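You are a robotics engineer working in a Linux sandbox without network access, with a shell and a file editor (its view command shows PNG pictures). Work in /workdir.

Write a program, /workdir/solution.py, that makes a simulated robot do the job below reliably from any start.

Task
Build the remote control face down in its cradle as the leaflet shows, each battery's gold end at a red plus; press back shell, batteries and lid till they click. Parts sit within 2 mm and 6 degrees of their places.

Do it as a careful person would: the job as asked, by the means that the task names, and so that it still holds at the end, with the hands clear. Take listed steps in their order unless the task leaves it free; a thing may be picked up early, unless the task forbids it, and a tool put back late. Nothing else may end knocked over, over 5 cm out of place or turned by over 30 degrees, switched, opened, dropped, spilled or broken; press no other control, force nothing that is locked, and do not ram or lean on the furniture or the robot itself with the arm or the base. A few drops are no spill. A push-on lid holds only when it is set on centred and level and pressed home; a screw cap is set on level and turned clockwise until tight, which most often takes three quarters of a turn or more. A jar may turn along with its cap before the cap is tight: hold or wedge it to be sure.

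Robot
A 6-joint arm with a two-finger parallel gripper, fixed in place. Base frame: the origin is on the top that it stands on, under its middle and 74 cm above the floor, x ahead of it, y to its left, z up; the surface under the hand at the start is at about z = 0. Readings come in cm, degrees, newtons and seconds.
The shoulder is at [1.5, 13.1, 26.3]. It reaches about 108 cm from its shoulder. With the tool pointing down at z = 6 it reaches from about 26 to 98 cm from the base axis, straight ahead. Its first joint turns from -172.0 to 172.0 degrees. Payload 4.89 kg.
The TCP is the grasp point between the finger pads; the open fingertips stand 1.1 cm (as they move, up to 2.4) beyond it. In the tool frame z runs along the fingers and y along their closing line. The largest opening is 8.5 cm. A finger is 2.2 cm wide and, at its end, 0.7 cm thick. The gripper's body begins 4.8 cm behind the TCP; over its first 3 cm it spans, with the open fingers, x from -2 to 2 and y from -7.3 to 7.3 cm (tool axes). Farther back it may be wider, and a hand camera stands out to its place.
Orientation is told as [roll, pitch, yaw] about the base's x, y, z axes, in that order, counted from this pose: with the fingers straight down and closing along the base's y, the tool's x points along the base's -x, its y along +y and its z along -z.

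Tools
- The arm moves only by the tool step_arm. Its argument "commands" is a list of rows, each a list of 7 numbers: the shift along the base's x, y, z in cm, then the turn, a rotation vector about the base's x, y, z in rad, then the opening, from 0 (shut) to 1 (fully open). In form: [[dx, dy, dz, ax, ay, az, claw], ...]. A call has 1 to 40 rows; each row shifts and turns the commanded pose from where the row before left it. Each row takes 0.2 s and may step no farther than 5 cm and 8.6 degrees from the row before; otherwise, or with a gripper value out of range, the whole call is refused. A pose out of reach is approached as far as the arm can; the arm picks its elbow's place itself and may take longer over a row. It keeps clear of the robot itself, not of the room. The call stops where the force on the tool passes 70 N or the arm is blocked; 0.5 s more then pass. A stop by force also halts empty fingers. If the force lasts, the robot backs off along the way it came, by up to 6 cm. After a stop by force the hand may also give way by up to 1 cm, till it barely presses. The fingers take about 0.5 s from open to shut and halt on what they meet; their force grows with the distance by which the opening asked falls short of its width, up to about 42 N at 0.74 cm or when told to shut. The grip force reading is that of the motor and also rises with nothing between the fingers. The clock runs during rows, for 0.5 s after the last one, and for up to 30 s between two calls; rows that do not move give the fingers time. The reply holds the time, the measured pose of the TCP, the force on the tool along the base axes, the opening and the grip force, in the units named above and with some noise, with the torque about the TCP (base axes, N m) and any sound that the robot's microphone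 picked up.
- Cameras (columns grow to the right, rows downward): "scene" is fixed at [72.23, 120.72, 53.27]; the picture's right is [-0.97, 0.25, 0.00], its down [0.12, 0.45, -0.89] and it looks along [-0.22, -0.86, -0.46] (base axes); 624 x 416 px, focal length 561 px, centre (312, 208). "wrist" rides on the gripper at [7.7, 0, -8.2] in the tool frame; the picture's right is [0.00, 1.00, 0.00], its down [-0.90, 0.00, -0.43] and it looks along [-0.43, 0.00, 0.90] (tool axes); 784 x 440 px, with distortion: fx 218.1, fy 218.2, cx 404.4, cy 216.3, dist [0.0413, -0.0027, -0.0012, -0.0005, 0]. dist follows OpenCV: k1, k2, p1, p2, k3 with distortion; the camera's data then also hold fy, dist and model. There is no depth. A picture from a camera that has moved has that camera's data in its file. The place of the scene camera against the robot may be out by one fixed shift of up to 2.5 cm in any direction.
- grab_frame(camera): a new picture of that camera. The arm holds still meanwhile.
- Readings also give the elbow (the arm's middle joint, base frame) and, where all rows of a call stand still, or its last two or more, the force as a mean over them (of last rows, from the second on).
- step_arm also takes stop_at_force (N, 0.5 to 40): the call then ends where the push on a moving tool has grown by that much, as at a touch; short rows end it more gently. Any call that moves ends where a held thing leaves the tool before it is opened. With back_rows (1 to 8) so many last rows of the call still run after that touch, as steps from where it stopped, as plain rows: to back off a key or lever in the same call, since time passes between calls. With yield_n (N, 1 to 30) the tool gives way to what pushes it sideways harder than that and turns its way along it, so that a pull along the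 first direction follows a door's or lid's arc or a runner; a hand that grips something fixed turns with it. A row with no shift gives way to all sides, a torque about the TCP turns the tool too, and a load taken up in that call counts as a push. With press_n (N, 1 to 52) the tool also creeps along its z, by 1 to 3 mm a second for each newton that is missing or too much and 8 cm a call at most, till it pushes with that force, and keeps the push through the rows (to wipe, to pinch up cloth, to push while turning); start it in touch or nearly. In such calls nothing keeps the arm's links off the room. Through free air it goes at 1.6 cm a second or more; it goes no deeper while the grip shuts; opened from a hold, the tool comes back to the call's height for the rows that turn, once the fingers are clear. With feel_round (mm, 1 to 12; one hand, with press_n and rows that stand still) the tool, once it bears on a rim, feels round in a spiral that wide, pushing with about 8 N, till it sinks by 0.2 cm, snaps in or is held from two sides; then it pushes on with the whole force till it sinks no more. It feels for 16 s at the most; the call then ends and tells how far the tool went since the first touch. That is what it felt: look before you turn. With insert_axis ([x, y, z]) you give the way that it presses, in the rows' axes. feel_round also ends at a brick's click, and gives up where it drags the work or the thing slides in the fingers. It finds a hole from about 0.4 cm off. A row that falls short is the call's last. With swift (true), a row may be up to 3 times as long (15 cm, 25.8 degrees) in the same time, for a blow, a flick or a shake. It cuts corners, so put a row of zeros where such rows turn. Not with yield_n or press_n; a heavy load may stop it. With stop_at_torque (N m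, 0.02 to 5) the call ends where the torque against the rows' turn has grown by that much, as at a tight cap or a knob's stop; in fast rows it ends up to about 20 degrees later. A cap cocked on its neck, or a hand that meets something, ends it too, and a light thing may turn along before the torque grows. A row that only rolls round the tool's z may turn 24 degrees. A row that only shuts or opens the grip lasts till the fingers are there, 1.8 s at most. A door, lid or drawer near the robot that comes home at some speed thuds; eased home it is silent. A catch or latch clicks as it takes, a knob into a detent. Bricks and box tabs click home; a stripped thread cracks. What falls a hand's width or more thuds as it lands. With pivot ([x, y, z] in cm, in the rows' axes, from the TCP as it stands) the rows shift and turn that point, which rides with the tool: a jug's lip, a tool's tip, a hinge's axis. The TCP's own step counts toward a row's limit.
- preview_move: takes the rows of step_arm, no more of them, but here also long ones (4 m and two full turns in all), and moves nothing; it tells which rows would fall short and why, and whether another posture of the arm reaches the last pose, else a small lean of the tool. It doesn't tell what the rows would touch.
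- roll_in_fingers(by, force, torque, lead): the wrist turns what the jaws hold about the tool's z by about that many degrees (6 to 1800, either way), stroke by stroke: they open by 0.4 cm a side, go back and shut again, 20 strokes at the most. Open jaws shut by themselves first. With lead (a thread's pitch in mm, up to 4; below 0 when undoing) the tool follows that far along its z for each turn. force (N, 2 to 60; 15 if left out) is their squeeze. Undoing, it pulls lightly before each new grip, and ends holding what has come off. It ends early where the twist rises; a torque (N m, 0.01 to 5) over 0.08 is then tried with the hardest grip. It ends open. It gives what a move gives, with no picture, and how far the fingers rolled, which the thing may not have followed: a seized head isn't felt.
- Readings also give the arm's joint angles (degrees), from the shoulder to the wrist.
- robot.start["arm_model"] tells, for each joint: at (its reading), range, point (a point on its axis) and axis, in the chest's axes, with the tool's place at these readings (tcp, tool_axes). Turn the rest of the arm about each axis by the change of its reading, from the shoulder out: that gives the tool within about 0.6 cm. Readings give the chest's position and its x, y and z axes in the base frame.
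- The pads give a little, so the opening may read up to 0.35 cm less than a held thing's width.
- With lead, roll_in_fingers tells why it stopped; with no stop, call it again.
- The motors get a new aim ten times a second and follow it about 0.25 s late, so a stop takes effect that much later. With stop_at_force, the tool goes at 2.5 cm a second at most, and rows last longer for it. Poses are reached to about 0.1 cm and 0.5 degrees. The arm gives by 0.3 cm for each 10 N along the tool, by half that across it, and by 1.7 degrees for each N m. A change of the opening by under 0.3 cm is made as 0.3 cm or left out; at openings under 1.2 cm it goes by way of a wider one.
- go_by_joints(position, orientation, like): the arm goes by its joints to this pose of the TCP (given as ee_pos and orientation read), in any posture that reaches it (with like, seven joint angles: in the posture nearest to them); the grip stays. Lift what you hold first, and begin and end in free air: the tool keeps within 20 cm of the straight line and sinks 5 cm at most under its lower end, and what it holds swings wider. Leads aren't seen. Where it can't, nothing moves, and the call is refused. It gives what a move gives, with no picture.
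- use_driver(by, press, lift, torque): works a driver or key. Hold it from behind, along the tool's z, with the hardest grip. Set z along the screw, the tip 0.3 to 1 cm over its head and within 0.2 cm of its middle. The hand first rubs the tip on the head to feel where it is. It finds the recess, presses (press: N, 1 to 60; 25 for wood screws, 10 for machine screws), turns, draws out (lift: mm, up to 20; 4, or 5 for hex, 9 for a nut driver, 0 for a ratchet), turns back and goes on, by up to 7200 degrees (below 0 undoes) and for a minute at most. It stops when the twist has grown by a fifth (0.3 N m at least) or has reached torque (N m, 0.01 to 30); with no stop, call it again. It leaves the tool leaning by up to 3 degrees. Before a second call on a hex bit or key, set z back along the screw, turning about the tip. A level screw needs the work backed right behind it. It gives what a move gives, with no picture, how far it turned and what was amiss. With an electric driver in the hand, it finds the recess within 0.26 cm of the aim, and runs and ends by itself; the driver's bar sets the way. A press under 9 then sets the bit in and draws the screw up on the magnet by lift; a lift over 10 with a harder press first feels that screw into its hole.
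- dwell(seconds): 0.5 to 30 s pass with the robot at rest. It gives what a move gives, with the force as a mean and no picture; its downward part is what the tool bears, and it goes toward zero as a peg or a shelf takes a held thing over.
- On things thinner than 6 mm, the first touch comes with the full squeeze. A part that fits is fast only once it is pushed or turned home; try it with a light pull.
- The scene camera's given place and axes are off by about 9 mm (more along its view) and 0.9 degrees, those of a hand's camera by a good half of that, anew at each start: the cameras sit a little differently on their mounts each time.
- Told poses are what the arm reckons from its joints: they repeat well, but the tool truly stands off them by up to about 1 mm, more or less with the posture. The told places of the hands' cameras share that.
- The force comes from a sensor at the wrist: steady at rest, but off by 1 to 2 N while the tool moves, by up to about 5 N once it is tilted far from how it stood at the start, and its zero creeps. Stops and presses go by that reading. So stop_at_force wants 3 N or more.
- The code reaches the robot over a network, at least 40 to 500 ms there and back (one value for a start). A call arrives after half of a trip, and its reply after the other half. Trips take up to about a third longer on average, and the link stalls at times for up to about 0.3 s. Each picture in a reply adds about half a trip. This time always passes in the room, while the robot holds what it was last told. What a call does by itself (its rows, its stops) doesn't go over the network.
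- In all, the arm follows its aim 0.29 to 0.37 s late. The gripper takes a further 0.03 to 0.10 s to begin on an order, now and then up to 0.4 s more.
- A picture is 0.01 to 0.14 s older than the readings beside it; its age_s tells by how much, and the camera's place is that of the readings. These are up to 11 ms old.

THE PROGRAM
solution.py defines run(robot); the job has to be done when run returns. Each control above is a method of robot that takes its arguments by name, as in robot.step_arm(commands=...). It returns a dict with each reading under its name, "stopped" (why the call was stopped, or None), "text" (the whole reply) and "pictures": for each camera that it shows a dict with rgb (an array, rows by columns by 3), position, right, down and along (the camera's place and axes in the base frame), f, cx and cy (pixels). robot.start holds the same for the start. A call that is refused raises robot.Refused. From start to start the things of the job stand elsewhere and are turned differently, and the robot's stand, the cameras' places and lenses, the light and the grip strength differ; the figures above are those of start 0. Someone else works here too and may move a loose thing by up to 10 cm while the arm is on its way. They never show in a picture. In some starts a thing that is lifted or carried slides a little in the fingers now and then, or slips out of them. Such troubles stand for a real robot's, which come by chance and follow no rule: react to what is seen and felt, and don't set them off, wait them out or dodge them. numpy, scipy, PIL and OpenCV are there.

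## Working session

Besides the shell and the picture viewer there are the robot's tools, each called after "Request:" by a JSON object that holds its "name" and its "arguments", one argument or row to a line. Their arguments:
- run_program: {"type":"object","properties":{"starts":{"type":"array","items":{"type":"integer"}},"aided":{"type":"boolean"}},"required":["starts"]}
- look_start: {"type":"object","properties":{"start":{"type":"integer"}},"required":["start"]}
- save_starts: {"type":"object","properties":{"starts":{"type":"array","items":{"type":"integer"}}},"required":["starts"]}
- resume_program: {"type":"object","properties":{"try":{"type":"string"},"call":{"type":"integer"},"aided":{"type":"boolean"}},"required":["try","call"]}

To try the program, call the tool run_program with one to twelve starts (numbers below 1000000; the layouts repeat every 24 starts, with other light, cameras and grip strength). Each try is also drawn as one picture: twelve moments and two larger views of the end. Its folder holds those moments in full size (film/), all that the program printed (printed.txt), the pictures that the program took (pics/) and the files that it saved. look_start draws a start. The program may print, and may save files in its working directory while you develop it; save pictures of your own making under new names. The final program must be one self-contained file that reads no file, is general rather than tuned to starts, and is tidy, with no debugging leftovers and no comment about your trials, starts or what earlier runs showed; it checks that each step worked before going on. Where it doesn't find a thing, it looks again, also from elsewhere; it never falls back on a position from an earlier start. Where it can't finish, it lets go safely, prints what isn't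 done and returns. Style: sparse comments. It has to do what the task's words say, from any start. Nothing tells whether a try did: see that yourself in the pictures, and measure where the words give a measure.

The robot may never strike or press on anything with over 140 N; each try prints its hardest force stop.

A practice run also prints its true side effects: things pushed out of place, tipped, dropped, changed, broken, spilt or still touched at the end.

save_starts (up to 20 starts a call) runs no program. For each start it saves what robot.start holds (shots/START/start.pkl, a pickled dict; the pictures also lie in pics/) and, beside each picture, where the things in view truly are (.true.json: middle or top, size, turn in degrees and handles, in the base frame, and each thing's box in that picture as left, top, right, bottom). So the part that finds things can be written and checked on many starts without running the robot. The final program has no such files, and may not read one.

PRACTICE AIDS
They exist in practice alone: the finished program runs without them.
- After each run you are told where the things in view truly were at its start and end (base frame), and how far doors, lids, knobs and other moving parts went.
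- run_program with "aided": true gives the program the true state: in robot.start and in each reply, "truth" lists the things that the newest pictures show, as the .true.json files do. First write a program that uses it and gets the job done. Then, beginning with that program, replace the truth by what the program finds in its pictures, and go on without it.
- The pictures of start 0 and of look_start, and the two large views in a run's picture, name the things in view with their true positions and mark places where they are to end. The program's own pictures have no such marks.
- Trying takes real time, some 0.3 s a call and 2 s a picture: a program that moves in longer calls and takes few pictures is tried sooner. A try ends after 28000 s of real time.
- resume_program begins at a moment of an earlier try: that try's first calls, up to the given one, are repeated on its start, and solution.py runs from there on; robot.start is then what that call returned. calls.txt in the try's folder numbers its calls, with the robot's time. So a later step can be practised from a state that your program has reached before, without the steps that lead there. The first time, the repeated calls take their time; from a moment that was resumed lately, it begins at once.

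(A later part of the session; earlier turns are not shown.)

```bash
cd /workdir; cat src/a_base.py src/b_shape.py src/c_parts.py src/j_grips.py
```

```text
"""Builds the remote control in its cradle. Lengths in cm, poses as 4x4 matrices."""
from functools import cache

import cv2
import numpy as np
from scipy.spatial.transform import Rotation
from dev_log import log, snap, checkpoint, DEBUG, BUILDER  # dev

UP = np.array([0.0, 0.0, 1.0])


def turn(axis, degrees):
    return Rotation.from_euler(axis, degrees, degrees=True).as_matrix()


def pose(p=(0, 0, 0), R=np.eye(3)):
    T = np.eye(4)
    T[:3, :3], T[:3, 3] = R, p
    return T


def flat(x, y, z, yaw=0.0):
    return pose((x, y, z), turn('z', yaw))


def inv(T):
    return pose(-T[:3, :3].T @ T[:3, 3], T[:3, :3].T)


def apply(T, points):
    return np.asarray(points, float) @ T[:3, :3].T + T[:3, 3]


def nudged(T, twist):
    """T after a small shift and turn given in its own axes."""
    return T @ pose(twist[:3], Rotation.from_rotvec(twist[3:]).as_matrix())


def twist_of(T):
    return np.r_[T[:3, 3], Rotation.from_matrix(T[:3, :3]).as_rotvec()]


def adjoint(T):
    R, p = T[:3, :3], T[:3, 3]
    return np.block([[R, np.cross(p, R.T).T], [np.zeros((3, 3)), R]])


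def yaw_of(T):
    return np.degrees(np.arctan2(T[1, 0] - T[0, 1], T[0, 0] + T[1, 1]))


def tilt_of(T):
    return np.degrees(np.arccos(np.clip(T[2, 2], -1, 1)))


def gap(A, B):
    """Distance and angle between two poses."""
    t = twist_of(inv(A) @ B)
    return np.linalg.norm(t[:3]), np.degrees(np.linalg.norm(t[3:]))


def wrap(degrees):
    return (degrees + 180) % 360 - 180


def unit(v):
    return np.asarray(v, float) / np.linalg.norm(v)
from a_base import *  # dev


# ---------------------------------------------------------------- shapes

def rect(w, h, x=0.0, y=0.0, r=0.0):
    if not r:
        return np.array([(-w, -h), (w, -h), (w, h), (-w, h)]) / 2 + (x, y)
    a = np.radians((np.arange(4)[:, None] * 90 + np.linspace(180, 270, 5)).ravel())
    return np.repeat(rect(w - 2 * r, h - 2 * r, x, y), 5, 0) + r * np.c_[np.cos(a), np.sin(a)]


def disc(r, x=0.0, y=0.0, n=16):
    a = np.arange(n) * 2 * np.pi / n
    return r * np.c_[np.cos(a), np.sin(a)] + (x, y)


class Shape:
    """A body as flat faces; faces that look alike share a tone, and each tone has a paint."""

    def __init__(self):
        self.faces, self.paints = [], []

    def tone(self, paint):
        self.paints.append(paint)
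        return len(self.paints) - 1

    def face(self, loops, tone, T):
        self.faces.append(([apply(T, loop) for loop in loops], tone))

    def prism(self, ring, z0, z1, paint, holes=(), top=None, T=np.eye(4)):
        lower = [np.c_[q, np.full(len(q), z0)] for q in [ring] + [h[::-1] for h in holes]]
        upper = [np.c_[q, np.full(len(q), z1)] for q in [ring if top is None else top] + [h[::-1] for h in holes]]
        self.face(upper, self.tone(paint), T)
        self.face([q[::-1] for q in lower], self.tone(paint), T)
        for a, b in zip(lower, upper):
            for i in range(len(a)):
                if i == 0 or unit(a[i] - a[i - 1]) @ unit(a[i - 1] - a[i - 2]) < 0.8:
                    tone = self.tone(paint)
                self.face([[a[i - 1], a[i], b[i], b[i - 1]]], tone, T)
        return self

    def box(self, w, h, x, y, z0, z1, paint, bevel=0.0):
        self.prism(rect(w, h, x, y), z0, z1 - bevel, paint)
        if bevel:
            self.prism(rect(w, h, x, y), z1 - bevel, z1, paint, top=rect(w - 2 * bevel, h - 2 * bevel, x, y))
        return self

    def mark(self, ring, z, paint):
        self.face([np.c_[ring, np.full(len(ring), z + 0.003)]], self.tone(paint), np.eye(4))
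        return self

    def done(self, lead=None):
        """lead: the paint that gives the body away."""
        self.lead = lead or self.paints[0]
        loops = [(i, q) for i, (qs, _) in enumerate(self.faces) for q in qs]
        self.a = np.vstack([q for _, q in loops])
        self.b = np.vstack([np.roll(q, -1, 0) for _, q in loops])
        self.owner = np.concatenate([np.full(len(q), i) for i, q in loops])
        self.normal = np.array([unit(np.cross(qs[0], np.roll(qs[0], -1, 0)).sum(0)) for qs, _ in self.faces])
        self.anchor = np.array([qs[0][0] for qs, _ in self.faces])
        self.tones = np.array([t for _, t in self.faces])
        self.low, self.high = self.a.min(0), self.a.max(0)
        self.corners = np.array([(x, y, z) for x in (0, 1) for y in (0, 1) for z in (0, 1)]) \
            * (self.high - self.low) + self.low
        self.middle = (self.low + self.high) / 2
        return self


def spread(first, count):
    """Runs of consecutive integers, and the run that each belongs to."""
    run = np.repeat(np.arange(len(count)), count)
    return np.arange(len(run)) + (first - np.cumsum(count) + count)[run], run


def render(bodies, f, centre, size):
    """Tone (0 for none, counted on through the bodies) and nearness per pixel for (shape, pose in the lens) pairs."""
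    w, h = size
    best, base = np.zeros(w * h, np.int64), 1
    for shape, T in bodies:
        a, b, n = apply(T, shape.a), apply(T, shape.b), shape.normal @ T[:3, :3].T
        d = (n * apply(T, shape.anchor)).sum(1)
        shown = (d < -1e-6) & (np.bincount(shape.owner, a[:, 2] < 0.5) == 0)
        keep = shown[shape.owner]
        a, b, face = f * a[keep, :2] / a[keep, 2:] + centre, f * b[keep, :2] / b[keep, 2:] + centre, shape.owner[keep]
        rows = np.clip(np.ceil(np.sort(np.c_[a[:, 1], b[:, 1]])), 0, h).astype(int)
        y, e = spread(rows[:, 0], rows[:, 1] - rows[:, 0])
        x = a[e, 0] + (y - a[e, 1]) * (b[e, 0] - a[e, 0]) / (b[e, 1] - a[e, 1])
        x = np.clip(np.ceil(x), 0, w).astype(int)
        order = np.argsort((face[e] * h + y) * (w + 1) + x)
        x, y, face = x[order].reshape(-1, 2), y[order][::2], face[e][order][::2]
        plane = n[face] / d[face, None] * 2.0 ** 30
        start = (plane[:, 1] * (y - centre[1]) - plane[:, 0] * centre[0]) / f + plane[:, 2]
        x, s = spread(x[:, 0], x[:, 1] - x[:, 0])
        near = (start[s] + (plane[:, 0] / f)[s] * x).astype(np.int64)
        np.maximum.at(best, (y * w)[s] + x, near << 14 | (shape.tones[face] + base)[s])
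        base += len(shape.paints)
    best = best.reshape(h, w)
    return best & 16383, (best >> 14).astype(np.float32) / 2.0 ** 30
from b_shape import *  # dev


# ---------------------------------------------------------------- the things of the job
# Each stands on z = 0 the way up that it is built in, with y towards the remote's display end.

PITCH = np.array([1.767, 1.955])
CAP, FLANGE, PAD = 0.48, 0.55, 0.8
BAY = -4.477
SIDES = (-1, 1)
ALONG_Y = pose(R=turn('x', -90))


def cradle_shape():
    s = Shape().box(8.25, 19.35, 0, 0, 0, 1.2, 'slate')
    s.mark(np.array([(-0.4, -1.11), (0.4, -1.11), (0.4, -0.13), (1.12, -0.13), (0, 1.1), (-1.12, -0.13),
                     (-0.4, -0.13)]), 1.2, 'yellow')
    for k in SIDES:
        s.box(5.35, 4.87, 0, k * 5.52, 1.2, 1.6, 'slate').box(3.18, 0.84, 0, k * 8.55, 1.2, 2.17, 'slate', 0.24)
        for j in SIDES:
            s.box(0.8, 2.0, j * 3.18, k * 6.1, 1.2, 2.17, 'slate', 0.24)
            s.prism(disc(0.33, j * 3.19, k * 8.79), 1.2, 1.32, 'steel')
    return s.done()


def front_shape():
    outer, inner = rect(5.46, 16.2, r=0.8), rect(5.06, 15.8, r=0.6)
    holes = [rect(1.43, 1.33, *(PITCH * (i, j))) for i in (-1, 0, 1) for j in (-1, 0, 1)]
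    s = Shape().prism(outer, 0, 0.2, 'white', holes + [rect(3.6, 3.2, 0, 5.0)])
    s.prism(np.vstack([[(-1.14, 8.1)], np.roll(outer, 5, 0), [(1.14, 8.1), (1.14, 7.9)], np.roll(inner, 5, 0)[::-1],
                       [(-1.14, 7.9)]]), 0.2, 0.94, 'white')
    for k in SIDES:
        s.prism(disc(0.28, k * 1.8, -3.25), 0.2, 0.65, 'white')
        s.prism(disc(0.16, k * 1.8, -3.25), 0.65, 1.25, 'white', top=disc(0.1, k * 1.8, -3.25))
        s.box(0.27, 2.37, k * 2.366, 5.0, 0.2, 0.52, 'white', 0.08)
        s.box(0.79, 0.34, k * 1.91, 7.23, 0.2, 0.63, 'white', 0.08)
        s.box(0.32, 0.3, k * 1.325, 7.477, 0.2, 0.64, 'white', 0.08)
    return s.box(4.0, 0.06, 0, 2.92, 0.2, 0.3, 'white').done()


def keys_shape(spots, outline, paint):
    s = Shape().prism(np.array(outline), CAP, FLANGE, paint)
    for x, y in PITCH * spots:
        s.prism(rect(1.08, 1.0, x, y), 0, 0.1, paint, top=rect(1.28, 1.2, x, y)).box(1.28, 1.2, x, y, 0.1, CAP, paint)
        s.box(1.05, 1.22, x, y, FLANGE, PAD, paint).mark(disc(0.245, x, y), PAD, 'black')
    return s.done()


def board_shape():
    s = Shape().prism(rect(4.59, 10.85, r=0.15), 0, 0.13, 'green', [disc(0.21, k * 1.8, -5.04) for k in SIDES])
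    s.prism(disc(0.59, 0, -0.39), 0.13, 1.06, 'black').box(1.4, 1.4, 0, 1.81, 0.13, 0.29, 'black')
    s.prism(disc(0.25, -1.5, -2.59), 0.13, 0.85, 'navy')
    return s.prism(disc(0.25, 0, -0.38), 4.68, 5.54, 'grey', T=ALONG_Y).done()


def back_shape():
    outer = rect(5.48, 16.18, r=0.78)
    s = Shape().prism(outer, 1.42, 1.6, 'white', [rect(3.17, 5.52, 0, BAY)])
    s.prism(outer, 0.36, 1.42, 'white', [rect(2.55, 4.86, 0, BAY)]).prism(outer, 0.25, 0.36, 'white')
    s.prism(rect(4.96, 15.7, r=0.55), 0, 0.25, 'white').box(0.25, 3.4, 0, BAY, 0.36, 0.85, 'white')
    arm = np.array([(0.08, 0.08), (0.08, 0.34), (-0.08, 0.34)])
    plus = np.vstack([arm @ turn('z', a)[:2, :2].T for a in (0, 90, 180, 270)])
    for k in SIDES:
        s.mark(plus + (k * 0.71, BAY + k * 1.45), 0.36, 'red')
        s.mark(rect(0.68, 0.16, -k * 0.71, BAY + k * 1.45), 0.36, 'black')
    return s.done()


def battery_shape():
    s = Shape().prism(disc(0.51), -2.145, 0.99, 'black', T=ALONG_Y).prism(disc(0.51), 0.99, 2.07, 'gold', T=ALONG_Y)
    return s.prism(disc(0.15), 2.07, 2.24, 'steel', T=ALONG_Y).done('gold')


def tray_shape(blocks):
    s = Shape().box(18.4, 20.0, 0, 0, 0, 0.8, 'wood')
    for w, h, x, y, top in blocks:
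        s.box(w, h, x, y, 0.8, top, 'wood')
    return s.done()


CRADLE, FRONT, BOARD, BACK, BATTERY = cradle_shape(), front_shape(), board_shape(), back_shape(), battery_shape()
FRAME = Shape().prism(rect(4.36, 4.0), 0, 0.05, 'black', [rect(3.55, 3.07)]) \
    .prism(rect(4.36, 4.0), 0.05, 0.36, 'black', [rect(3.96, 3.6)]).done()
DISPLAY = Shape().box(3.87, 3.48, 0, 0, 0.05, 0.18, 'grey').box(3.87, 2.87, 0, 0.305, 0.18, 0.32, 'white') \
    .box(3.58, 0.5, 0, -1.43, 0.18, 0.32, 'pink').done('white')
ROCKER = keys_shape([(0, -0.5), (0, 0.5)], rect(1.44, 3.7), 'navy')
POWER = keys_shape([(0, 0)], rect(1.44, 1.7), 'orange')
MAT = keys_shape([(0, 1), (0, 0), (1, 0), (-1, -1), (0, -1), (1, -1)],
                 [(-2.487, -2.8), (2.487, -2.8), (2.487, 0.96), (0.92, 0.96), (0.92, 2.8), (-0.92, 2.8),
                  (-0.92, -1.02), (-2.487, -1.02)], 'grey')
WINDOW = Shape().box(2.19, 0.78, 0, 0, 0, 1.15, 'ruby').box(2.88, 0.21, 0, 0.05, 0.01, 0.54, 'ruby').done()
LID = Shape().box(3.08, 5.42, 0, 0, 0, 0.15, 'white') \
    .mark(np.array([(0, 0.12), (0.5, 1.08), (-0.5, 1.08)]), 0.15, 'slate').done()
TRAYS = (tray_shape([(0.36, 0.46, x, y, 1.15) for x in (2.31, 3.33, 6.73, 7.74) for y in (0.42, -2.4)]),
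         tray_shape([(3.0, 0.6, 4.6, y, 1.62) for y in (4.84, -5.27)]))
FILTER = Shape().box(5.0, 16.8, 0, 0, 0, 1.6, 'black').done()
SLOPE = 60.0
LEAFLET = Shape()
for row in range(6):
    LEAFLET.prism(rect(42, 5.1, 0, 5.1 * row + 2.55), -0.1, 0, 'print', T=pose(R=turn('x', SLOPE)))
LEAFLET.done()
from i_survey import *  # dev


# ---------------------------------------------------------------- ways to take a part

@cache
def finger_points(shut, wide):
    """Points on what the fingers sweep between two openings, in the tool's axes."""
    tip = tip_of(shut)
    x, y = np.meshgrid(np.linspace(-0.98, 0.98, 11), np.linspace(shut / 2 + 0.1, wide / 2 + 0.58, 9))
    points = [np.c_[x.ravel(), y.ravel(), np.full(x.size, tip)]]
    for back in (0.15, 0.4, 0.8, 1.3, 2, 2.9, 3.8, 5, 6.2):
        half, outer = np.interp(back, (0, 3.8, 6.2), (1.1, 1.1, 1.9)), np.interp(back, (0, 3.8, 6.2), (0.68, 1.3, 3.1))
        x, y = np.meshgrid(np.linspace(-half, half, 7), np.linspace(shut / 2, wide / 2 + outer, 4))
        points.append(np.c_[x.ravel(), y.ravel(), np.full(x.size, tip - back)])
    points = np.vstack(points)
    return np.vstack([points, points * (1, -1, 1)])


class Grip:
    """The tool's pose in a part's axes. It closes along the part's y turned by yaw, its tips depth beyond the point."""

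    def __init__(self, point, yaw, width, depth, lean=0.0, shift=0.0, cost=0.0):
        self.point, self.width, self.cost = np.array(point, float), width, cost
        self.pose = downward(*point, yaw, lean) @ pose((shift, 0, depth - tip_of(width)))


def both(yaw):
    return yaw, yaw + 180


def shell_grips(width, z, depth):
    return [Grip((0, y, z), yaw, width, depth - less, lean, cost=abs(y) / 3 + abs(lean) / 15 + 3 * less)
            for y in (0, -1.2, 1.2, -2.4, 2.4, -3.4, 3.4) for yaw in both(90) for less in (0, 0.2)
            for lean in (0, -8, 8, -16, 16, 25, 35)]


def key_grips(length, inward):
    return [Grip((0.45 * inward, 0, FLANGE), yaw, length, 0.48) for yaw in both(0)]


# The grips by which each part can be built in. The rounded tips hold only from 0.35 below an edge.
FITTING_GRIPS = {
    FRONT: shell_grips(5.46, 0.5, 0.25),
    FRAME: [Grip((0, 0, 0.38), yaw, 4.0, 0.5) for yaw in both(0)],
    DISPLAY: [Grip((0, 0, 0.18), yaw, 3.48, 0.39) for yaw in both(0)],
    ROCKER: key_grips(3.7, 1),
    POWER: key_grips(1.7, -1),
    MAT: key_grips(5.6, 0),
    WINDOW: [Grip((0, 0, 1.15), yaw, 0.78, 0.55) for yaw in both(0)],
    BOARD: [Grip((0, -0.39, 1.06), yaw, 1.18, 0.62, cost=cost) for yaw, cost in ((90, 0), (0, 1), (180, 1), (270, 2))],
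    BACK: shell_grips(5.48, 1.0, 0.4),
    BATTERY: [Grip((0, y, 0), yaw, 1.02, 0.35, cost=abs(y)) for y in (0, -0.6, 0.6, -1.2, 1.2) for yaw in both(90)],
    LID: [Grip((0, y, 0.15), yaw, 3.08, 0.43, cost=abs(y)) for y in (0, -0.6, 0.6) for yaw in both(90)]}

# Pairs of faces by which a part can be moved or turned over: their middle, the yaw of a grip, the width, a cost.
FACES = {
    FRONT: [((0, y, 0.6), 90, 5.46, abs(y) / 3) for y in range(-6, 7, 2)],
    FRAME: [((0, 0, 0.35), 0, 4.0, 0), ((0, 0, 0.35), 90, 4.36, 0)],
    DISPLAY: [((0, 0, 0.1), 0, 3.48, 0), ((0, 0, 0.1), 90, 3.87, 0)],
    ROCKER: [((x, 0, 0.52), 0, 3.7, abs(x)) for x in (0, -0.45, 0.45)] + [((0, 0, 0.52), 90, 1.44, 0)]
    + [((x, 0, 0.15), 0, PITCH[1] + 1.2, 1 + abs(x)) for x in (0, -0.4, 0.4)],
    POWER: [((0, 0, 0.52), 0, 1.7, 0), ((0, 0, 0.52), 90, 1.44, 0), ((0, 0, 0.15), 0, 1.2, 1), ((0, 0, 0.15), 90, 1.28, 1)],
    MAT: [((0, 0, 0.52), 0, 5.6, 0), ((0, -1.9, 0.52), 90, 4.97, 0), ((1.75, -0.92, 0.52), 0, 3.76, 0.5),
          ((0.78, 0, 0.52), 90, 3.41, 0.5), ((0, 1.9, 0.52), 90, 1.84, 1), ((-1.7, -1.91, 0.52), 0, 1.78, 1)],
    WINDOW: [((0, 0, z), 0, 0.78, 0) for z in (0.6, 0.9)] + [((0, 0.05, 0.28), 90, 2.88, 0.5), ((0, 0, 0.95), 90, 2.19, 0.5)],
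    BOARD: [((0, -0.39, 0.7), yaw, 1.18, 0) for yaw in (0, 90)] + [((0, 0, 0.1), 90, 4.59, 0.5)],
    BACK: [((0, y, 1.0), 90, 5.48, abs(y) / 3) for y in range(-6, 7, 2)],
    BATTERY: [((0, y, 0), 90, 1.02, abs(y) / 2) for y in (0, -0.8, 0.8, -1.5, 1.5)] + [((0, 0.05, 0), 0, 4.385, 1.5)],
    LID: [((0, 0, 0.1), 90, 3.08, 0), ((0, 0, 0.1), 0, 5.42, 0.5)]}


def shifting_grips(shape):
    return [Grip(point, side, width, depth, lean, shift, cost + 0.1 / depth + abs(shift))
            for point, yaw, width, cost in FACES[shape] for side in both(yaw) for lean in range(-180, 180, 10)
            for depth in (0.6, 0.42, 0.34) for shift in (0, -0.4, 0.4, -0.8, 0.8)]
```

```bash
cd /workdir; cat src/e_arm.py src/f_world.py src/i_survey.py src/h_station.py
```

```text
from d_fit import *  # dev


# ---------------------------------------------------------------- the arm

DOWN = np.diag([-1.0, 1.0, -1.0])
MOUNT = pose((7.7, 0, -8.115), turn('y', -25.47) @ turn('z', 90))
FULL = 8.5


class Trouble(Exception):
    """A step did not work out."""


def tip_of(width):
    """How far the fingertips stand beyond the TCP at an opening."""
    return np.sqrt(5.7 ** 2 - (width / 2 - 0.55) ** 2) - 3.21 - max(0.045 - width / 60, 0)


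def hand_shape(width, spare=0.0, cache={}):
    """Fingers and linkage in the tool's axes, grown by spare."""
    key = round(width, 2), spare
    if key not in cache:
        s, tip, inner = Shape(), tip_of(width), max(width / 2 - spare, 0.001)

        def section(k, half, outer, near=inner):
            return rect(2 * (half + spare), outer + spare - near, 0, k * (near + outer + spare) / 2)

        for k in SIDES:
            s.prism(section(k, 1.1, width / 2 + 1.2), tip - 3.8, tip, 'black', top=section(k, 1.1, width / 2 + 0.68))
            s.prism(section(k, 1.9, width / 2 + 3.1), tip - 6.2, tip - 3.8, 'black',
                    top=section(k, 1.2, width / 2 + 1.5))
        cache[key] = s.box(4 + 2 * spare, width + 6.4 + 2 * spare, 0, 0, -9, tip - 6.2, 'black').done()
    return cache[key]


def swing_and_yaw(T):
    """A tool's pose as its lean from straight down (a rotation vector) and its turn about itself."""
    axis = np.cross(-UP, T[:3, 2])
    swing = axis / max(np.linalg.norm(axis), 1e-9) * np.arccos(np.clip(-T[2, 2], -1, 1))
    return swing, yaw_of(Rotation.from_rotvec(-swing).as_matrix() @ T[:3, :3] @ DOWN)


def downward(x, y, z, yaw, lean=0.0):
    """The tool pointing down; lean raises the camera's side."""
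    return pose((x, y, z), turn('z', yaw) @ DOWN @ turn('y', lean))


def backed(T, by):
    return T @ pose((0, 0, -by))


def raised(T, by):
    return pose(UP * by) @ T


class Arm:
    def __init__(self, robot):
        self.robot, self.reply = robot, robot.start
        model = robot.start['arm_model']
        point, axis = np.array(model['point']), np.array(model['axis'])
        plain = point - np.outer(point @ axis[1], axis[1])
        self.shoulder = point[0] + robot.start['chest position']
        self.side = (point[6] - point[0]) @ axis[1]
        self.links = np.linalg.norm(plain[3] - plain[1]), np.linalg.norm(plain[4] - plain[3])
        self.wrist = np.linalg.norm(plain[6, :2] - plain[5, :2]), point[5, 2] - model['tcp'][2]
        self.bias, self.clicked = np.zeros(3), False
        self.aim, self.opening = self.tool, self.width
        self.eye = Eye(robot.start['pictures']['wrist'])

    @property
    def tool(self):
        return pose(self.reply['ee_pos'] + self.bias, turn('xyz', self.reply['orientation']) @ DOWN)

    @property
    def width(self):
        return self.reply['width']

    def posture(self, T):
        """First and last joint angle and the wrist's points for a pose, or None where it is out of reach."""
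        centre = T[:3, 3] - self.wrist[1] * T[:3, 2]
        x, y, _ = centre - self.shoulder
        if np.hypot(x, y) < 24 or np.hypot(*T[:2, 3]) < 26:
            return None
        first = np.arctan2(y, x) - np.arcsin(self.side / np.hypot(x, y))
        left = np.array([-np.sin(first), np.cos(first), 0])
        inward = unit(np.cross(left, T[:3, 2]))
        bend = centre + self.wrist[0] * inward
        end = bend - self.side * left
        last = np.degrees(np.arctan2(-inward @ T[:3, 1], inward @ T[:3, 0]))
        arm = end - self.shoulder
        if not 14.5 + 0.22 * max(arm[2], 0) < np.linalg.norm(arm) < sum(self.links) - 0.8 or abs(last) > 172:
            return None
        return np.degrees(first), last, np.array([centre, bend, end, end - 2.5 * left])

    def line(self, A, B, pace=4.5):
        """Poses from A to B, turning the way round that the last joint allows."""
        (s0, y0), (s1, y1) = swing_and_yaw(A), swing_and_yaw(B)
        spin = wrap(y1 - y0)
        a, b = self.posture(A), self.posture(B)
        if a and b:
            spin += 360 * round(((b[0] - b[1]) - (a[0] - a[1]) - spin) / 360)
        angle = abs(spin) + np.degrees(np.linalg.norm(s1 - s0))
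        n = int(max(np.linalg.norm(B[:3, 3] - A[:3, 3]) / pace, angle / 8)) + 1
        return [pose(A[:3, 3] + t * (B[:3, 3] - A[:3, 3]),
                     Rotation.from_rotvec(s0 + t * (s1 - s0)).as_matrix() @ turn('z', y0 + t * spin) @ DOWN)
                for t in np.arange(1, n + 1) / n]

    def rows(self, poses):
        return [[float(v) for v in (*(B[:3, 3] - A[:3, 3]), *Rotation.from_matrix(B[:3, :3] @ A[:3, :3].T).as_rotvec(),
                                    np.clip(self.opening / FULL, 0, 1))]
                for A, B in zip([self.aim] + poses, poses)]

    def follow(self, poses, rest=1, **options):
        """Runs through the poses; tells whether the tool arrived unhindered."""
        rows = self.rows(poses + poses[-1:] * rest)
        for i in range(0, len(rows), 40):
            self.reply = self.robot.step_arm(commands=rows[i:i + 40], **options)
            self.clicked |= any(sound in str(self.reply.get('heard')) for sound in ('snap', 'click'))
            if 'heard' in self.reply: log('heard', self.reply['heard'])  # dev
            self.aim = poses[min(i + 39, len(poses) - 1)]
            short = 'short' in self.reply['text'] or gap(self.aim, self.tool)[0] > 2.5
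            if self.reply['stopped'] or short:
                self.aim = self.tool
                return False
        if rest and np.linalg.norm(self.reply['ft_force']) < 4:
            self.aim = nudged(self.aim, 0.5 * twist_of(inv(self.aim) @ self.tool))
        return True

    def move(self, *goals, pace=4.5, **options):
        poses = [self.aim]
        for goal in goals:
            poses += self.line(poses[-1], goal, pace)
        return self.follow(poses[1:], **options)

    def grip(self, opening):
        self.opening = opening
        self.follow([self.aim] * 3, rest=0)
        return self.width

    def look(self):
        picture = self.robot.grab_frame(camera='wrist')['pictures']['wrist']
        view = View(self.eye, picture)
        view.tool, view.width = view.told @ inv(MOUNT), self.width
        view.hand = [(hand_shape(self.width, 0.15), view.tool)]
        change = 0.5 * (view.tool[:3, 3] - self.tool[:3, 3])
        self.bias = self.bias + change
        return view
from e_arm import *  # dev


# ---------------------------------------------------------------- moving about the station

HIGH = 4.5


def hand_balls(width):
    """Centres and radii of balls that cover the hand, in the tool's axes."""
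    tip = tip_of(width)
    pairs = [(0, width / 2 + 0.35, tip - 0.9, 1.3), (0, width / 2 + 0.7, tip - 3, 1.4),
             (0, width / 2 + 1.3, tip - 6, 2.2), (0, 4.6, -8.5, 2.6)]
    return np.array([(x, k * y, z, r) for x, y, z, r in pairs for k in SIDES]
                    + [(0, 0, -11, 4.2), (0, 0, -17, 4.2), (-4.4, 0, -11, 2.8), (8.4, 0, -9.8, 2.2)])


class Relief:
    """The heights of all that is known round a spot."""

    def __init__(self, bodies, spot, half=14, scale=10):
        self.spot, self.scale, self.n = spot, scale, int(half * scale)
        far, n = 600.0, self.n
        back = inv(pose((*spot[:2], far), np.diag([1.0, -1, -1])))
        near = render([(s, back @ T) for s, T in bodies], far * scale, np.array([n, n]), (2 * n + 1, 2 * n + 1))[1]
        self.heights, self.grown = np.maximum(far - 1 / np.maximum(near, 0.5 / far), 0), {}

    def under(self, points, margin=0.1):
        """The greatest height within margin of each point."""
        if margin not in self.grown:
            k = 2 * round(margin * self.scale) + 1
            self.grown[margin] = cv2.dilate(self.heights, cv2.getStructuringElement(cv2.MORPH_ELLIPSE, (k, k)))
        q = np.clip(np.round((points[..., :2] - self.spot[:2]) * (1, -1) * self.scale) + self.n, 0, 2 * self.n).astype(int)
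        return self.grown[margin][q[..., 1], q[..., 0]]

    def clearance(self, points, margin=0.1):
        return (points[..., 2] - self.under(points, margin)).min()


class Mover(Arm):
    """The arm, keeping clear of the leaflets and of what lies on the table."""

    def __init__(self, robot):
        super().__init__(robot)
        self.leaflets, self.load = [], np.zeros((0, 4))
        self.home = np.array([55.0, 5.0, 40.0])

    def room(self, T, width=None):
        """Least distance of hand, load and wrist from the leaflets; below 0 also where the pose is out of reach."""
        posture = self.posture(T)
        if not posture:
            return -1.0
        balls = np.vstack([hand_balls(self.opening if width is None else width), self.load])
        points = np.vstack([apply(T, balls[:, :3]), posture[2]])
        radii = np.r_[balls[:, 3], np.full(len(posture[2]), 5.0)]
        least = min((points[:, 2] - radii)[6:12].min() + 1, posture[2][:, 2].min() - 7)
        for P in self.leaflets:
            q = apply(inv(P @ pose(R=turn('x', SLOPE))), points)
            away = q - np.clip(q, (-22, -5, -14), (22, 30.6, 0))
            least = min(least, (np.linalg.norm(away, axis=1) - radii).min())
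        return least

    def lowest(self, T):
        balls = np.vstack([hand_balls(self.opening), self.load])
        return (apply(T, balls[:, :3])[:, 2] - balls[:, 3]).min()

    def travel(self, goal):
        """Goes through free air, by way of home as far as that is needed."""
        for attempt in range(3):
            ends = [self.aim, goal]
            room = min(2.0, *(self.room(T) - 0.05 for T in ends))
            floor = min(HIGH, *(self.lowest(T) - 0.05 for T in ends))
            for share in (0, 0.08, 0.2, 0.4, 0.7, 1)[2 * attempt:]:
                via = [pose(T[:3, 3] + share * (self.home - T[:3, 3]), T[:3, :3]) for T in ends]
                stops = [self.aim, *via, goal] if share else ends
                path = [T for A, B in zip(stops, stops[1:]) for T in self.line(A, B)]
                if all(self.room(T) > room and self.lowest(T) > floor for T in path):
                    break
            else:
                raise Trouble('no free way for the arm')
            if self.follow(path):
                return
        raise Trouble('the arm did not get to where it was sent')

    def stance(self, place, target, yaw):
        """A free pose of the tool from which the camera, at about that place, sees the target."""
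        for shift in (0, 2, 4, 7, 11, 16):
            at = place + shift * unit(self.home - place)
            for spin in (0, 30, -30, 60, -60, 180, 90, -90, 135, -135):
                ahead, _, below = turn('z', -yaw - spin) @ (target - at)
                for tip in (0, -10, 10, -22):
                    T = downward(0, 0, 0, yaw + spin, 9 - np.degrees(np.arctan2(ahead, -below)) + tip)
                    T[:3, 3] = at - T[:3, :3] @ MOUNT[:3, 3]
                    x, _, z = apply(inv(T @ MOUNT), target)
                    if abs(x) < 0.8 * z and T[2, 2] < -0.7 and self.room(T) > 2 and self.lowest(T) > HIGH - 1:
                        return T
        raise Trouble('no place to look from')

    def look_at(self, target, yaw, back=0.0, side=0.0, height=13.5):
        self.travel(self.stance(target + turn('z', yaw) @ (-back, side, height), target, yaw))
        return self.look()
from h_station import *  # dev


# ---------------------------------------------------------------- finding the parts

class Part:
    """A loose part. girth: size of its blot of colour; height: of its middle, mostly; tips: how it may lie tilted."""

    def __init__(self, name, shape, girth, height, twofold=False, tips=(), pedestal=None):
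        self.name, self.shape, self.girth, self.height, self.twofold = name, shape, girth, height, twofold
        self.tips, self.pedestal = [turn('xy', t) for t in tips], pedestal
        self.radius = np.linalg.norm(shape.high - shape.middle)
        self.pose, self.seated, self.sightings, self.views = None, False, [], []

    @property
    def middle(self):
        return apply(self.pose, self.shape.middle)

    def turns(self, rests=()):
        step = np.clip(28 / self.radius, 3, 15)
        return spins(step, 0, 180 if self.twofold else 360) + [S @ R for R in rests for S in spins(step)]


def all_parts():
    rolls = [(0, a) for a in (90, 180, 30, 60, 120, 150)]
    pitches = [(a, 0) for a in (90, 30, 60, 135)]
    tilts = [(x, y) for x, y in ((12, 0), (-12, 0), (0, 15), (0, -15), (0, 30), (0, -30))]
    return {p.name: p for p in (
        Part('filter', FILTER, 2.5, 0.8, True),
        Part('circuit board', BOARD, 2.0, 2.0, pedestal=(0, -5.14, 3.0)),
        Part('battery lid', LID, 1.3, 1.7, pedestal=(0, 5.0, 5.74)),
        Part('front shell', FRONT, 2.5, 1.2, tips=tilts),
        Part('back shell', BACK, 2.5, 0.8),
        Part('display', DISPLAY, 1.3, 1.7, pedestal=(1, -5.16, -2.05)),
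        Part('display frame', FRAME, 1.7, 1.7, True, pedestal=(1, -5.16, 5.44)),
        Part('key mat', MAT, 1.8, 0.7, tips=tilts),
        Part('rocker', ROCKER, 0.8, 0.7, True, rolls + [(20, 0)]),
        Part('power key', POWER, 0.6, 0.7, True, rolls + pitches + [(30, 30), (30, -30)]),
        Part('infrared window', WINDOW, 0.6, 0.8, True, pitches + [(180, 0), (0, 25)]),
        *(Part(f'{n} battery', BATTERY, 0.45, 0.9, tips=[(a, 0) for a in (-35, -18, 18, 35)]) for n in ('first', 'second')))}


def best_views(views, point, radius, count):
    """The views that show a place most clearly."""
    points = point + np.c_[np.vstack([disc(radius, n=6), (0, 0)]), np.zeros(7)]

    def merit(view):
        u, v = view.project(points)
        h, w = view.rgb.shape[:2]
        shown = np.mean((u > 3) & (u < w - 4) & (v > 3) & (v < h - 4) & view.clear_of_hand(points))
        offset = view.lens[:3, 3] - point
        return shown ** 3 * offset[2] / (offset @ offset)

    ranked = sorted(views, key=merit, reverse=True)[:count]
    return [v for v in ranked if merit(v) > 0.4 * merit(ranked[0])]


def sight(part, views, cradle, trays, known):
    """Scores and rough poses for a part from views far off, best first."""
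    places = [(p, 0) for p in spots(part.shape, views, part.height, part.girth, 4, 32, known)
              if (np.abs(apply(inv(cradle), p)[:2] - (-3, -8)) < (50, 34)).all()][:6]
    if part.pedestal:
        places.append((apply(trays[part.pedestal[0]], (*part.pedestal[1:], part.height)), 0.15))
    found = []
    for spot, bonus in places:
        shown = best_views(views, spot, part.radius, 3)
        if shown:
            turns = part.turns(part.tips[:1] if part.radius < 2.5 else ())
            score, T = search(part.shape, turns, spot, shown, 1.2 + 0.7 * part.radius,
                              np.clip(30 / part.radius, 4, 8), (-0.4, 0, 0.5, 1), known)[0]
            found.append((score + bonus, T))
    return sorted(found, key=lambda f: -f[0])


def likeness(shape, T, views, known):
    """How well the views bear a pose out: about 0 for nothing there, 0.4 to 0.9 for the real thing."""
    middle, half = apply(T, shape.middle), np.linalg.norm(shape.high - shape.middle) + 1.5
    return np.mean([Plan(v, middle, half, 12, known).seek(shape).match(T, 0)[0, 0] for v in views])


def unexplained(shape, poses, views, others):
    """For each of some rival poses, how much of the pictures it leaves unexplained."""
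    points = np.vstack([apply(T, shape.corners) for T in poses])
    rests = np.zeros(len(poses))
    for view in views:
        patch = Patch(view, points, 2 if np.ptp(points, axis=0).max() < 8 else 1, 6)
        for i, T in enumerate(poses):
            rest = patch.image - blur(patch.colours(patch.draw([(shape, T), *others])[0]), patch.sigma)
            rests[i] += np.log1p(total(rest * rest)[patch.inner] / 60).mean()
    return rests / len(views)


def around(bodies, spot, radius):
    return [(s, T) for s, T in bodies
            if np.linalg.norm(apply(T, s.middle) - spot) < radius + np.linalg.norm(s.high - s.middle)]


def spun(shape, T, degrees):
    """The pose turned about the shape's own middle."""
    return T @ pose(shape.middle) @ flat(0, 0, 0, degrees) @ pose(-shape.middle)


def pin_down(part, spot, views, known, reach=1.5):
    """Score and exact pose of a part that lies near a spot, from close views."""
    shape, small = part.shape, part.radius < 3.1
    found = [T for _, T in search(shape, part.turns(part.tips), spot, views, reach, np.clip(36 / part.radius, 4, 12),
                                  np.arange(-0.9, 1.3, 0.3), known)]
    level = next(T for T in found if tilt_of(T) < 1)
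    rough = [level, spun(shape, level, 90)] if small else [level]
    for T in found:
        if len(rough) < (6 if small else 3) and all(gap(spun(shape, T, a), Q)[1] > (28 if small else 10) for Q in rough
                                                    for a in ((0, 180) if part.twofold else (0,))):
            rough.append(T)
    others = around(known, apply(level, shape.middle), part.radius + 2)
    zooms = (0.3, 0.6, 1) if part.radius > 5 else (0.6, 1.2, 2)
    poses = [refine(shape, T, views, others, zooms) for T in rough]
    scores = np.array([likeness(shape, T, views, known) for T in poses])
    rests = unexplained(shape, poses, views, others)
    best = np.argmax(scores - rests / rests.min())
    part.rivals = list(zip(scores, rests, poses))  # dev
    return scores[best], poses[best]


def outward(T, views, others):
    """The window's tabs sit nearer to its outer face: its pose with that face the right way round, and how clearly."""
    poses = [refine(WINDOW, spun(WINDOW, T, a), views, others, (2, 3)) for a in (0, 180)]
    rests = unexplained(WINDOW, poses, views, others)
    return poses[rests.argmin()], rests.max() / rests.min() - 1
from g_find import *  # dev


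# ---------------------------------------------------------------- the station

class Station(Mover):
    """Finds the fixed things, and sets the camera right against them."""

    def __init__(self, robot):
        super().__init__(robot)
        self.cradle, self.trays, self.survey = None, [], []

    @property
    def fixtures(self):
        return [(CRADLE, self.cradle), *zip(TRAYS, self.trays)]

    def find_trays(self):
        self.move(raised(self.aim, 42 - self.aim[2, 3]))
        views, seen = [], []
        for bearing in (20, -25, 0, 55, -60):
            self.travel(downward(*turn('z', bearing) @ (52, 0, 42), bearing - 90, 8))
            views.append(self.look())
            if self.eye.table is None:
                self.eye.table = table_tint(views[0])
            for spot in spots(TRAYS[1], views[-1:], 0.8, 6, 1.5, 60)[:4]:
                seen.append(search(TRAYS[1], spins(3, 0, 180), spot, views[-1:], 5, 2.5)[0])
            pairs = [(a + b, A, B) for a, A in seen for b, B in seen
                     if min(a, b) > 0.45 and 26 < gap(A, B)[0] < 46 and np.hypot(*B[:2, 3]) < 95
                     and np.hypot(*A[:2, 3]) < np.hypot(*B[:2, 3])]
            if len(views) < 2 or not pairs:
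                continue
            pair = max(pairs, key=lambda p: p[0])[1:]
            for A, B in (pair, pair[::-1]):
                x, y, _ = A[:3, 3] - B[:3, 3]
                yaw = np.degrees(np.arctan2(y, x))
                self.cradle = flat(*(A[:2, 3] + B[:2, 3]) / 2, 0, yaw)
                self.trays = [flat(*T[:2, 3], 0, yaw + wrap(2 * (yaw_of(T) - yaw)) / 2) for T in (A, B)]
                self.leaflets = leaflet_feet(views, self.cradle[:3, 3], yaw)
                if any((np.abs((inv(self.cradle) @ L)[:2, 3] - (0, 18)) < (24, 11)).all() for L in self.leaflets):
                    return views
        raise Trouble('the parts boards and the leaflet are not to be seen')

    def find_station(self):
        overviews = self.find_trays()
        middle, yaw = apply(self.cradle, (0, 0, 1.2)), yaw_of(self.cradle)
        self.home = apply(self.cradle, (0, -10, 32))
        views = [self.look_at(middle, yaw + 90, 3, 0, 24)]
        score, self.cradle = search(CRADLE, spins(2, yaw, 30), middle, views, 4, 5)[0]
        if score < 0.15:
            raise Trouble('the cradle is not to be seen')
        self.trays = [search(s, spins(1, yaw_of(T), 10), apply(T, s.middle), views, 2, 4)[0][1]
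                      for s, T in zip(TRAYS, self.trays)]
        middle, yaw = apply(self.cradle, (0, 0, 1.2)), yaw_of(self.cradle)
        views += [self.look_at(middle, yaw + spin, back, 0, height)
                  for spin, back, height in ((0, 1, 16), (0, 10, 12), (180, 10, 12), (180, 1, 16))]
        self.cradle, *self.trays = calibrate(self.eye, self.fixtures, views, zooms=(0.2, 0.4, 0.8))
        self.close_views = views
        self.survey = [views[0]] + self.look_round()
        self.leaflets = leaflet_feet(overviews + self.survey, middle, yaw)

    def look_round(self, spin=90, spread=1.0):
        return [self.look_at(apply(self.cradle, (spread * x, spread * y, 0)), yaw_of(self.cradle) + spin, 3, 0, 26)
                for x, y in ((-26, 8), (-26, -16), (0, -18), (0, 10), (24, 8), (24, -16))]
```

```bash
cd /workdir; cat dev/L dev/S dev/ck.py dev/snaps.py src/dev_log.py; cat solution.py
```

```text
#!/bin/bash
# L [pattern] : compact log of the last (matching) run
cat $(ls -d /workdir/runs/*$1* | tail -1)/log.txt | tr '\n' '~' | sed 's/~  snap/ #/g' | tr '~' '\n'
#!/usr/bin/env python3
"""S [run number] : anomalies of each start of a batch"""
import sys,glob,re,os
runs=sorted(glob.glob('/workdir/runs/*')); n=sys.argv[1] if len(sys.argv)>1 else os.path.basename(runs[-1])[:3]
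for r in sorted(glob.glob(f'/workdir/runs/{n}_*'),key=lambda r:int(r.split('start')[-1])):
    S=int(r.split('start')[-1]); out=[]; step=''; last=None; said=None
    try: L=open(r+'/log.txt').read().split('\n')
    except OSError: print(S,'no log'); continue
    for l in L:
        if l.startswith('== check'): step=l.split()[2]
        note=None
        if l.startswith('!'): note=l[1:100].replace('TROUBLE the ','T:').replace(step.replace('_',' '),'')
        elif l.startswith('shift'): note='shift'+(' NONE' if 'inf' in l else '')
        elif l.startswith('stock') and step: note='resurvey'
        elif l.startswith('heard') and 'snap' not in l: note=l
        elif l=='END': note='END'
        if note:
            if said!=step: out.append('['+step+']'); said=step
            out.append(note+';')
    print(f'{S}(L{S%24})',' '.join(out))
"""Checkpoints: wraps the robot, counts calls, pickles the builder before each step."""
import os; os.environ['OMP_NUM_THREADS']='1'; os.environ['OPENBLAS_NUM_THREADS']='1'
import sys; sys.path[:0]=['/workdir/src','/workdir/dev']
import pickle,glob
import l_job, c_parts
from l_job import *
from dev_log import log,snap
SH={k:v for k,v in vars(c_parts).items() if isinstance(v,Shape)}; SH.update(T0=TRAYS[0],T1=TRAYS[1]); ID={id(v):k for k,v in SH.items()}
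class Counted:
    def __init__(s,r,n=0): s.r=r; s.n=n; s.start=r.start; s.Refused=r.Refused; s.truth={}
    def __getattr__(s,k):
        f=getattr(s.r,k)
        def g(**a):
            s.n+=1; out=f(**a)
            with open('texts.txt','a') as o: o.write(f'{s.n} {k} '+' | '.join(l for l in out['text'].split('\n') if not l.startswith(('time_s','ee_pos','orientation','ft_force','mean force','torque','width','grip_force','joint angles','elbow','joints allow','chest')))+' '+str([q for q in out if q not in ('text','stopped','time_s','ee_pos','orientation','ft_force','mean force','torque','width','grip_force','joint angles','elbow','pictures','truth','chest position','chest axes')])+'\n')
            if k=='grab_frame' and 'truth' in out: s.truth=out['truth']
            return out
        return g
class P(pickle.Pickler):
    def persistent_id(s,o):
        if isinstance(o,Counted): return 'robot'
        return ID.get(id(o)) if isinstance(o,Shape) else None
def save(b,tag):
    P(open(f'ck_{tag}.pkl','wb')).dump((b.robot.n,b)); log('== checkpoint',tag,'call',b.robot.n)
def restore(robot,run,tag):
    r=Counted(robot)
    class U(pickle.Unpickler):
        def persistent_load(s,k): return r if k=='robot' else SH[k]
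    r.n,b=U(open(f'/workdir/runs/{run}/ck_{tag}.pkl','rb')).load(); return b
import dev_log; dev_log.HOOK[:]=[save]
def fresh(robot): return Builder(Counted(robot))

def whole(robot):
    import traceback
    BUILDER[:]=[fresh(robot)]
    try: l_job.run(robot)
    except Exception: log('!CRASH',traceback.format_exc()[-600:]); raise
    log('END')
STEPS={s.name:s for s in (*CASE_STEPS,battery_step('first battery',-1,-1),battery_step('second battery',1,1),LID_STEP)}
def onward(robot,run,name,last='battery lid'):
    b=restore(robot,run,name.replace(' ','_')); names=list(STEPS)
    for n in names[names.index(name):names.index(last)+1]:
        b.fit_in(STEPS[n])
        if n=='front shell': b.gauge()
    return b
"""python snaps.py RUN n1 n2 ... [-r raw only] -> tmp/s.png"""
import sys,glob,cv2,numpy as np
a=[x for x in sys.argv[1:] if not x.startswith('-')]; raw='-r' in sys.argv; big='-b' in sys.argv
run=sorted(glob.glob('/workdir/runs/*'+('' if a[0]=='.' else a[0])+'*'))[-1]
W,H=((400,330) if raw else (600,290))
if big: W,H=int(W*1.33),int(H*1.33)
ims=[]
for n in a[1:]:
    im=cv2.imread(f'{run}/snap{int(n):03d}.jpg')
    if raw: im=im[:,:im.shape[1]//2]
    im=np.clip(255*(1.15*im/255.)**.75,0,255).astype(np.uint8)
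    k=min(W/im.shape[1],H/im.shape[0]); im=cv2.resize(im,None,fx=k,fy=k,interpolation=cv2.INTER_AREA if k<1 else cv2.INTER_CUBIC)[:H,:W]
    o=np.zeros((H,W,3),np.uint8); o[:im.shape[0],:im.shape[1]]=im; cv2.putText(o,n,(4,16),0,.55,(0,255,255),1,cv2.LINE_AA); ims.append(o)
n=(4 if raw else 2) if not big else (3 if raw else 2)
n=min(n,len(ims))
while len(ims)%n: ims.append(ims[0]*0)
cv2.imwrite('/workdir/tmp/s.png',np.vstack([np.hstack(ims[i:i+n]) for i in range(0,len(ims),n)]))
import numpy as np, cv2, os
COUNT=[0]
def log(*a):
    from a_base import yaw_of,tilt_of
    def f(x):
        if isinstance(x,np.ndarray) and x.shape==(4,4): return '(%.2f %.2f %.2f y%.1f t%.1f)'%(*x[:3,3],yaw_of(x),tilt_of(x))
        if isinstance(x,(np.ndarray,list,tuple)): return '['+' '.join(f(v) for v in x)+']'
        if isinstance(x,(float,np.floating)): return '%.2f'%x
        return str(x)
    with open('log.txt','a') as o: o.write(' '.join(f(x) for x in a).replace('-0.00','0.00').replace(' 0.',' .').replace('-0.','-.').replace('[0.','[.').replace('(0.','(.')+'\n')
def snap(view,bodies,tag=''):
    from d_fit import Patch,apply
    pts=apply(bodies[0][1],bodies[0][0].corners); r=np.linalg.norm(np.ptp(pts,axis=0))
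    z=float(np.clip(16/r,1.2,4)); pt=Patch(view,pts,z,50); t,_=pt.draw(bodies)
    im,_=view.sample(*view.eye.pixels(pt.x,pt.y)); im=np.clip(im[:,:,::-1],0,255).astype(np.uint8)
    e=np.zeros(t.shape,bool); e[:-1,:-1]=(t[1:,:-1]!=t[:-1,:-1])|(t[:-1,1:]!=t[:-1,:-1])
    o=im.copy(); o[e]=(.5*o[e]+.5*np.array([255,0,255])).astype(np.uint8)
    COUNT[0]+=1; cv2.imwrite('snap%03d.jpg'%COUNT[0],np.hstack([im,o]),[1,92]); log('  snap',COUNT[0])
HOOK=[]
def checkpoint(b,tag):
    for h in HOOK: h(b,str(tag).replace(' ','_'))
DEBUG=[]
BUILDER=[]
import sys; sys.path[:0]=['/workdir/src','/workdir/dev']
from ck import *
def run(robot):
    whole(robot)
```

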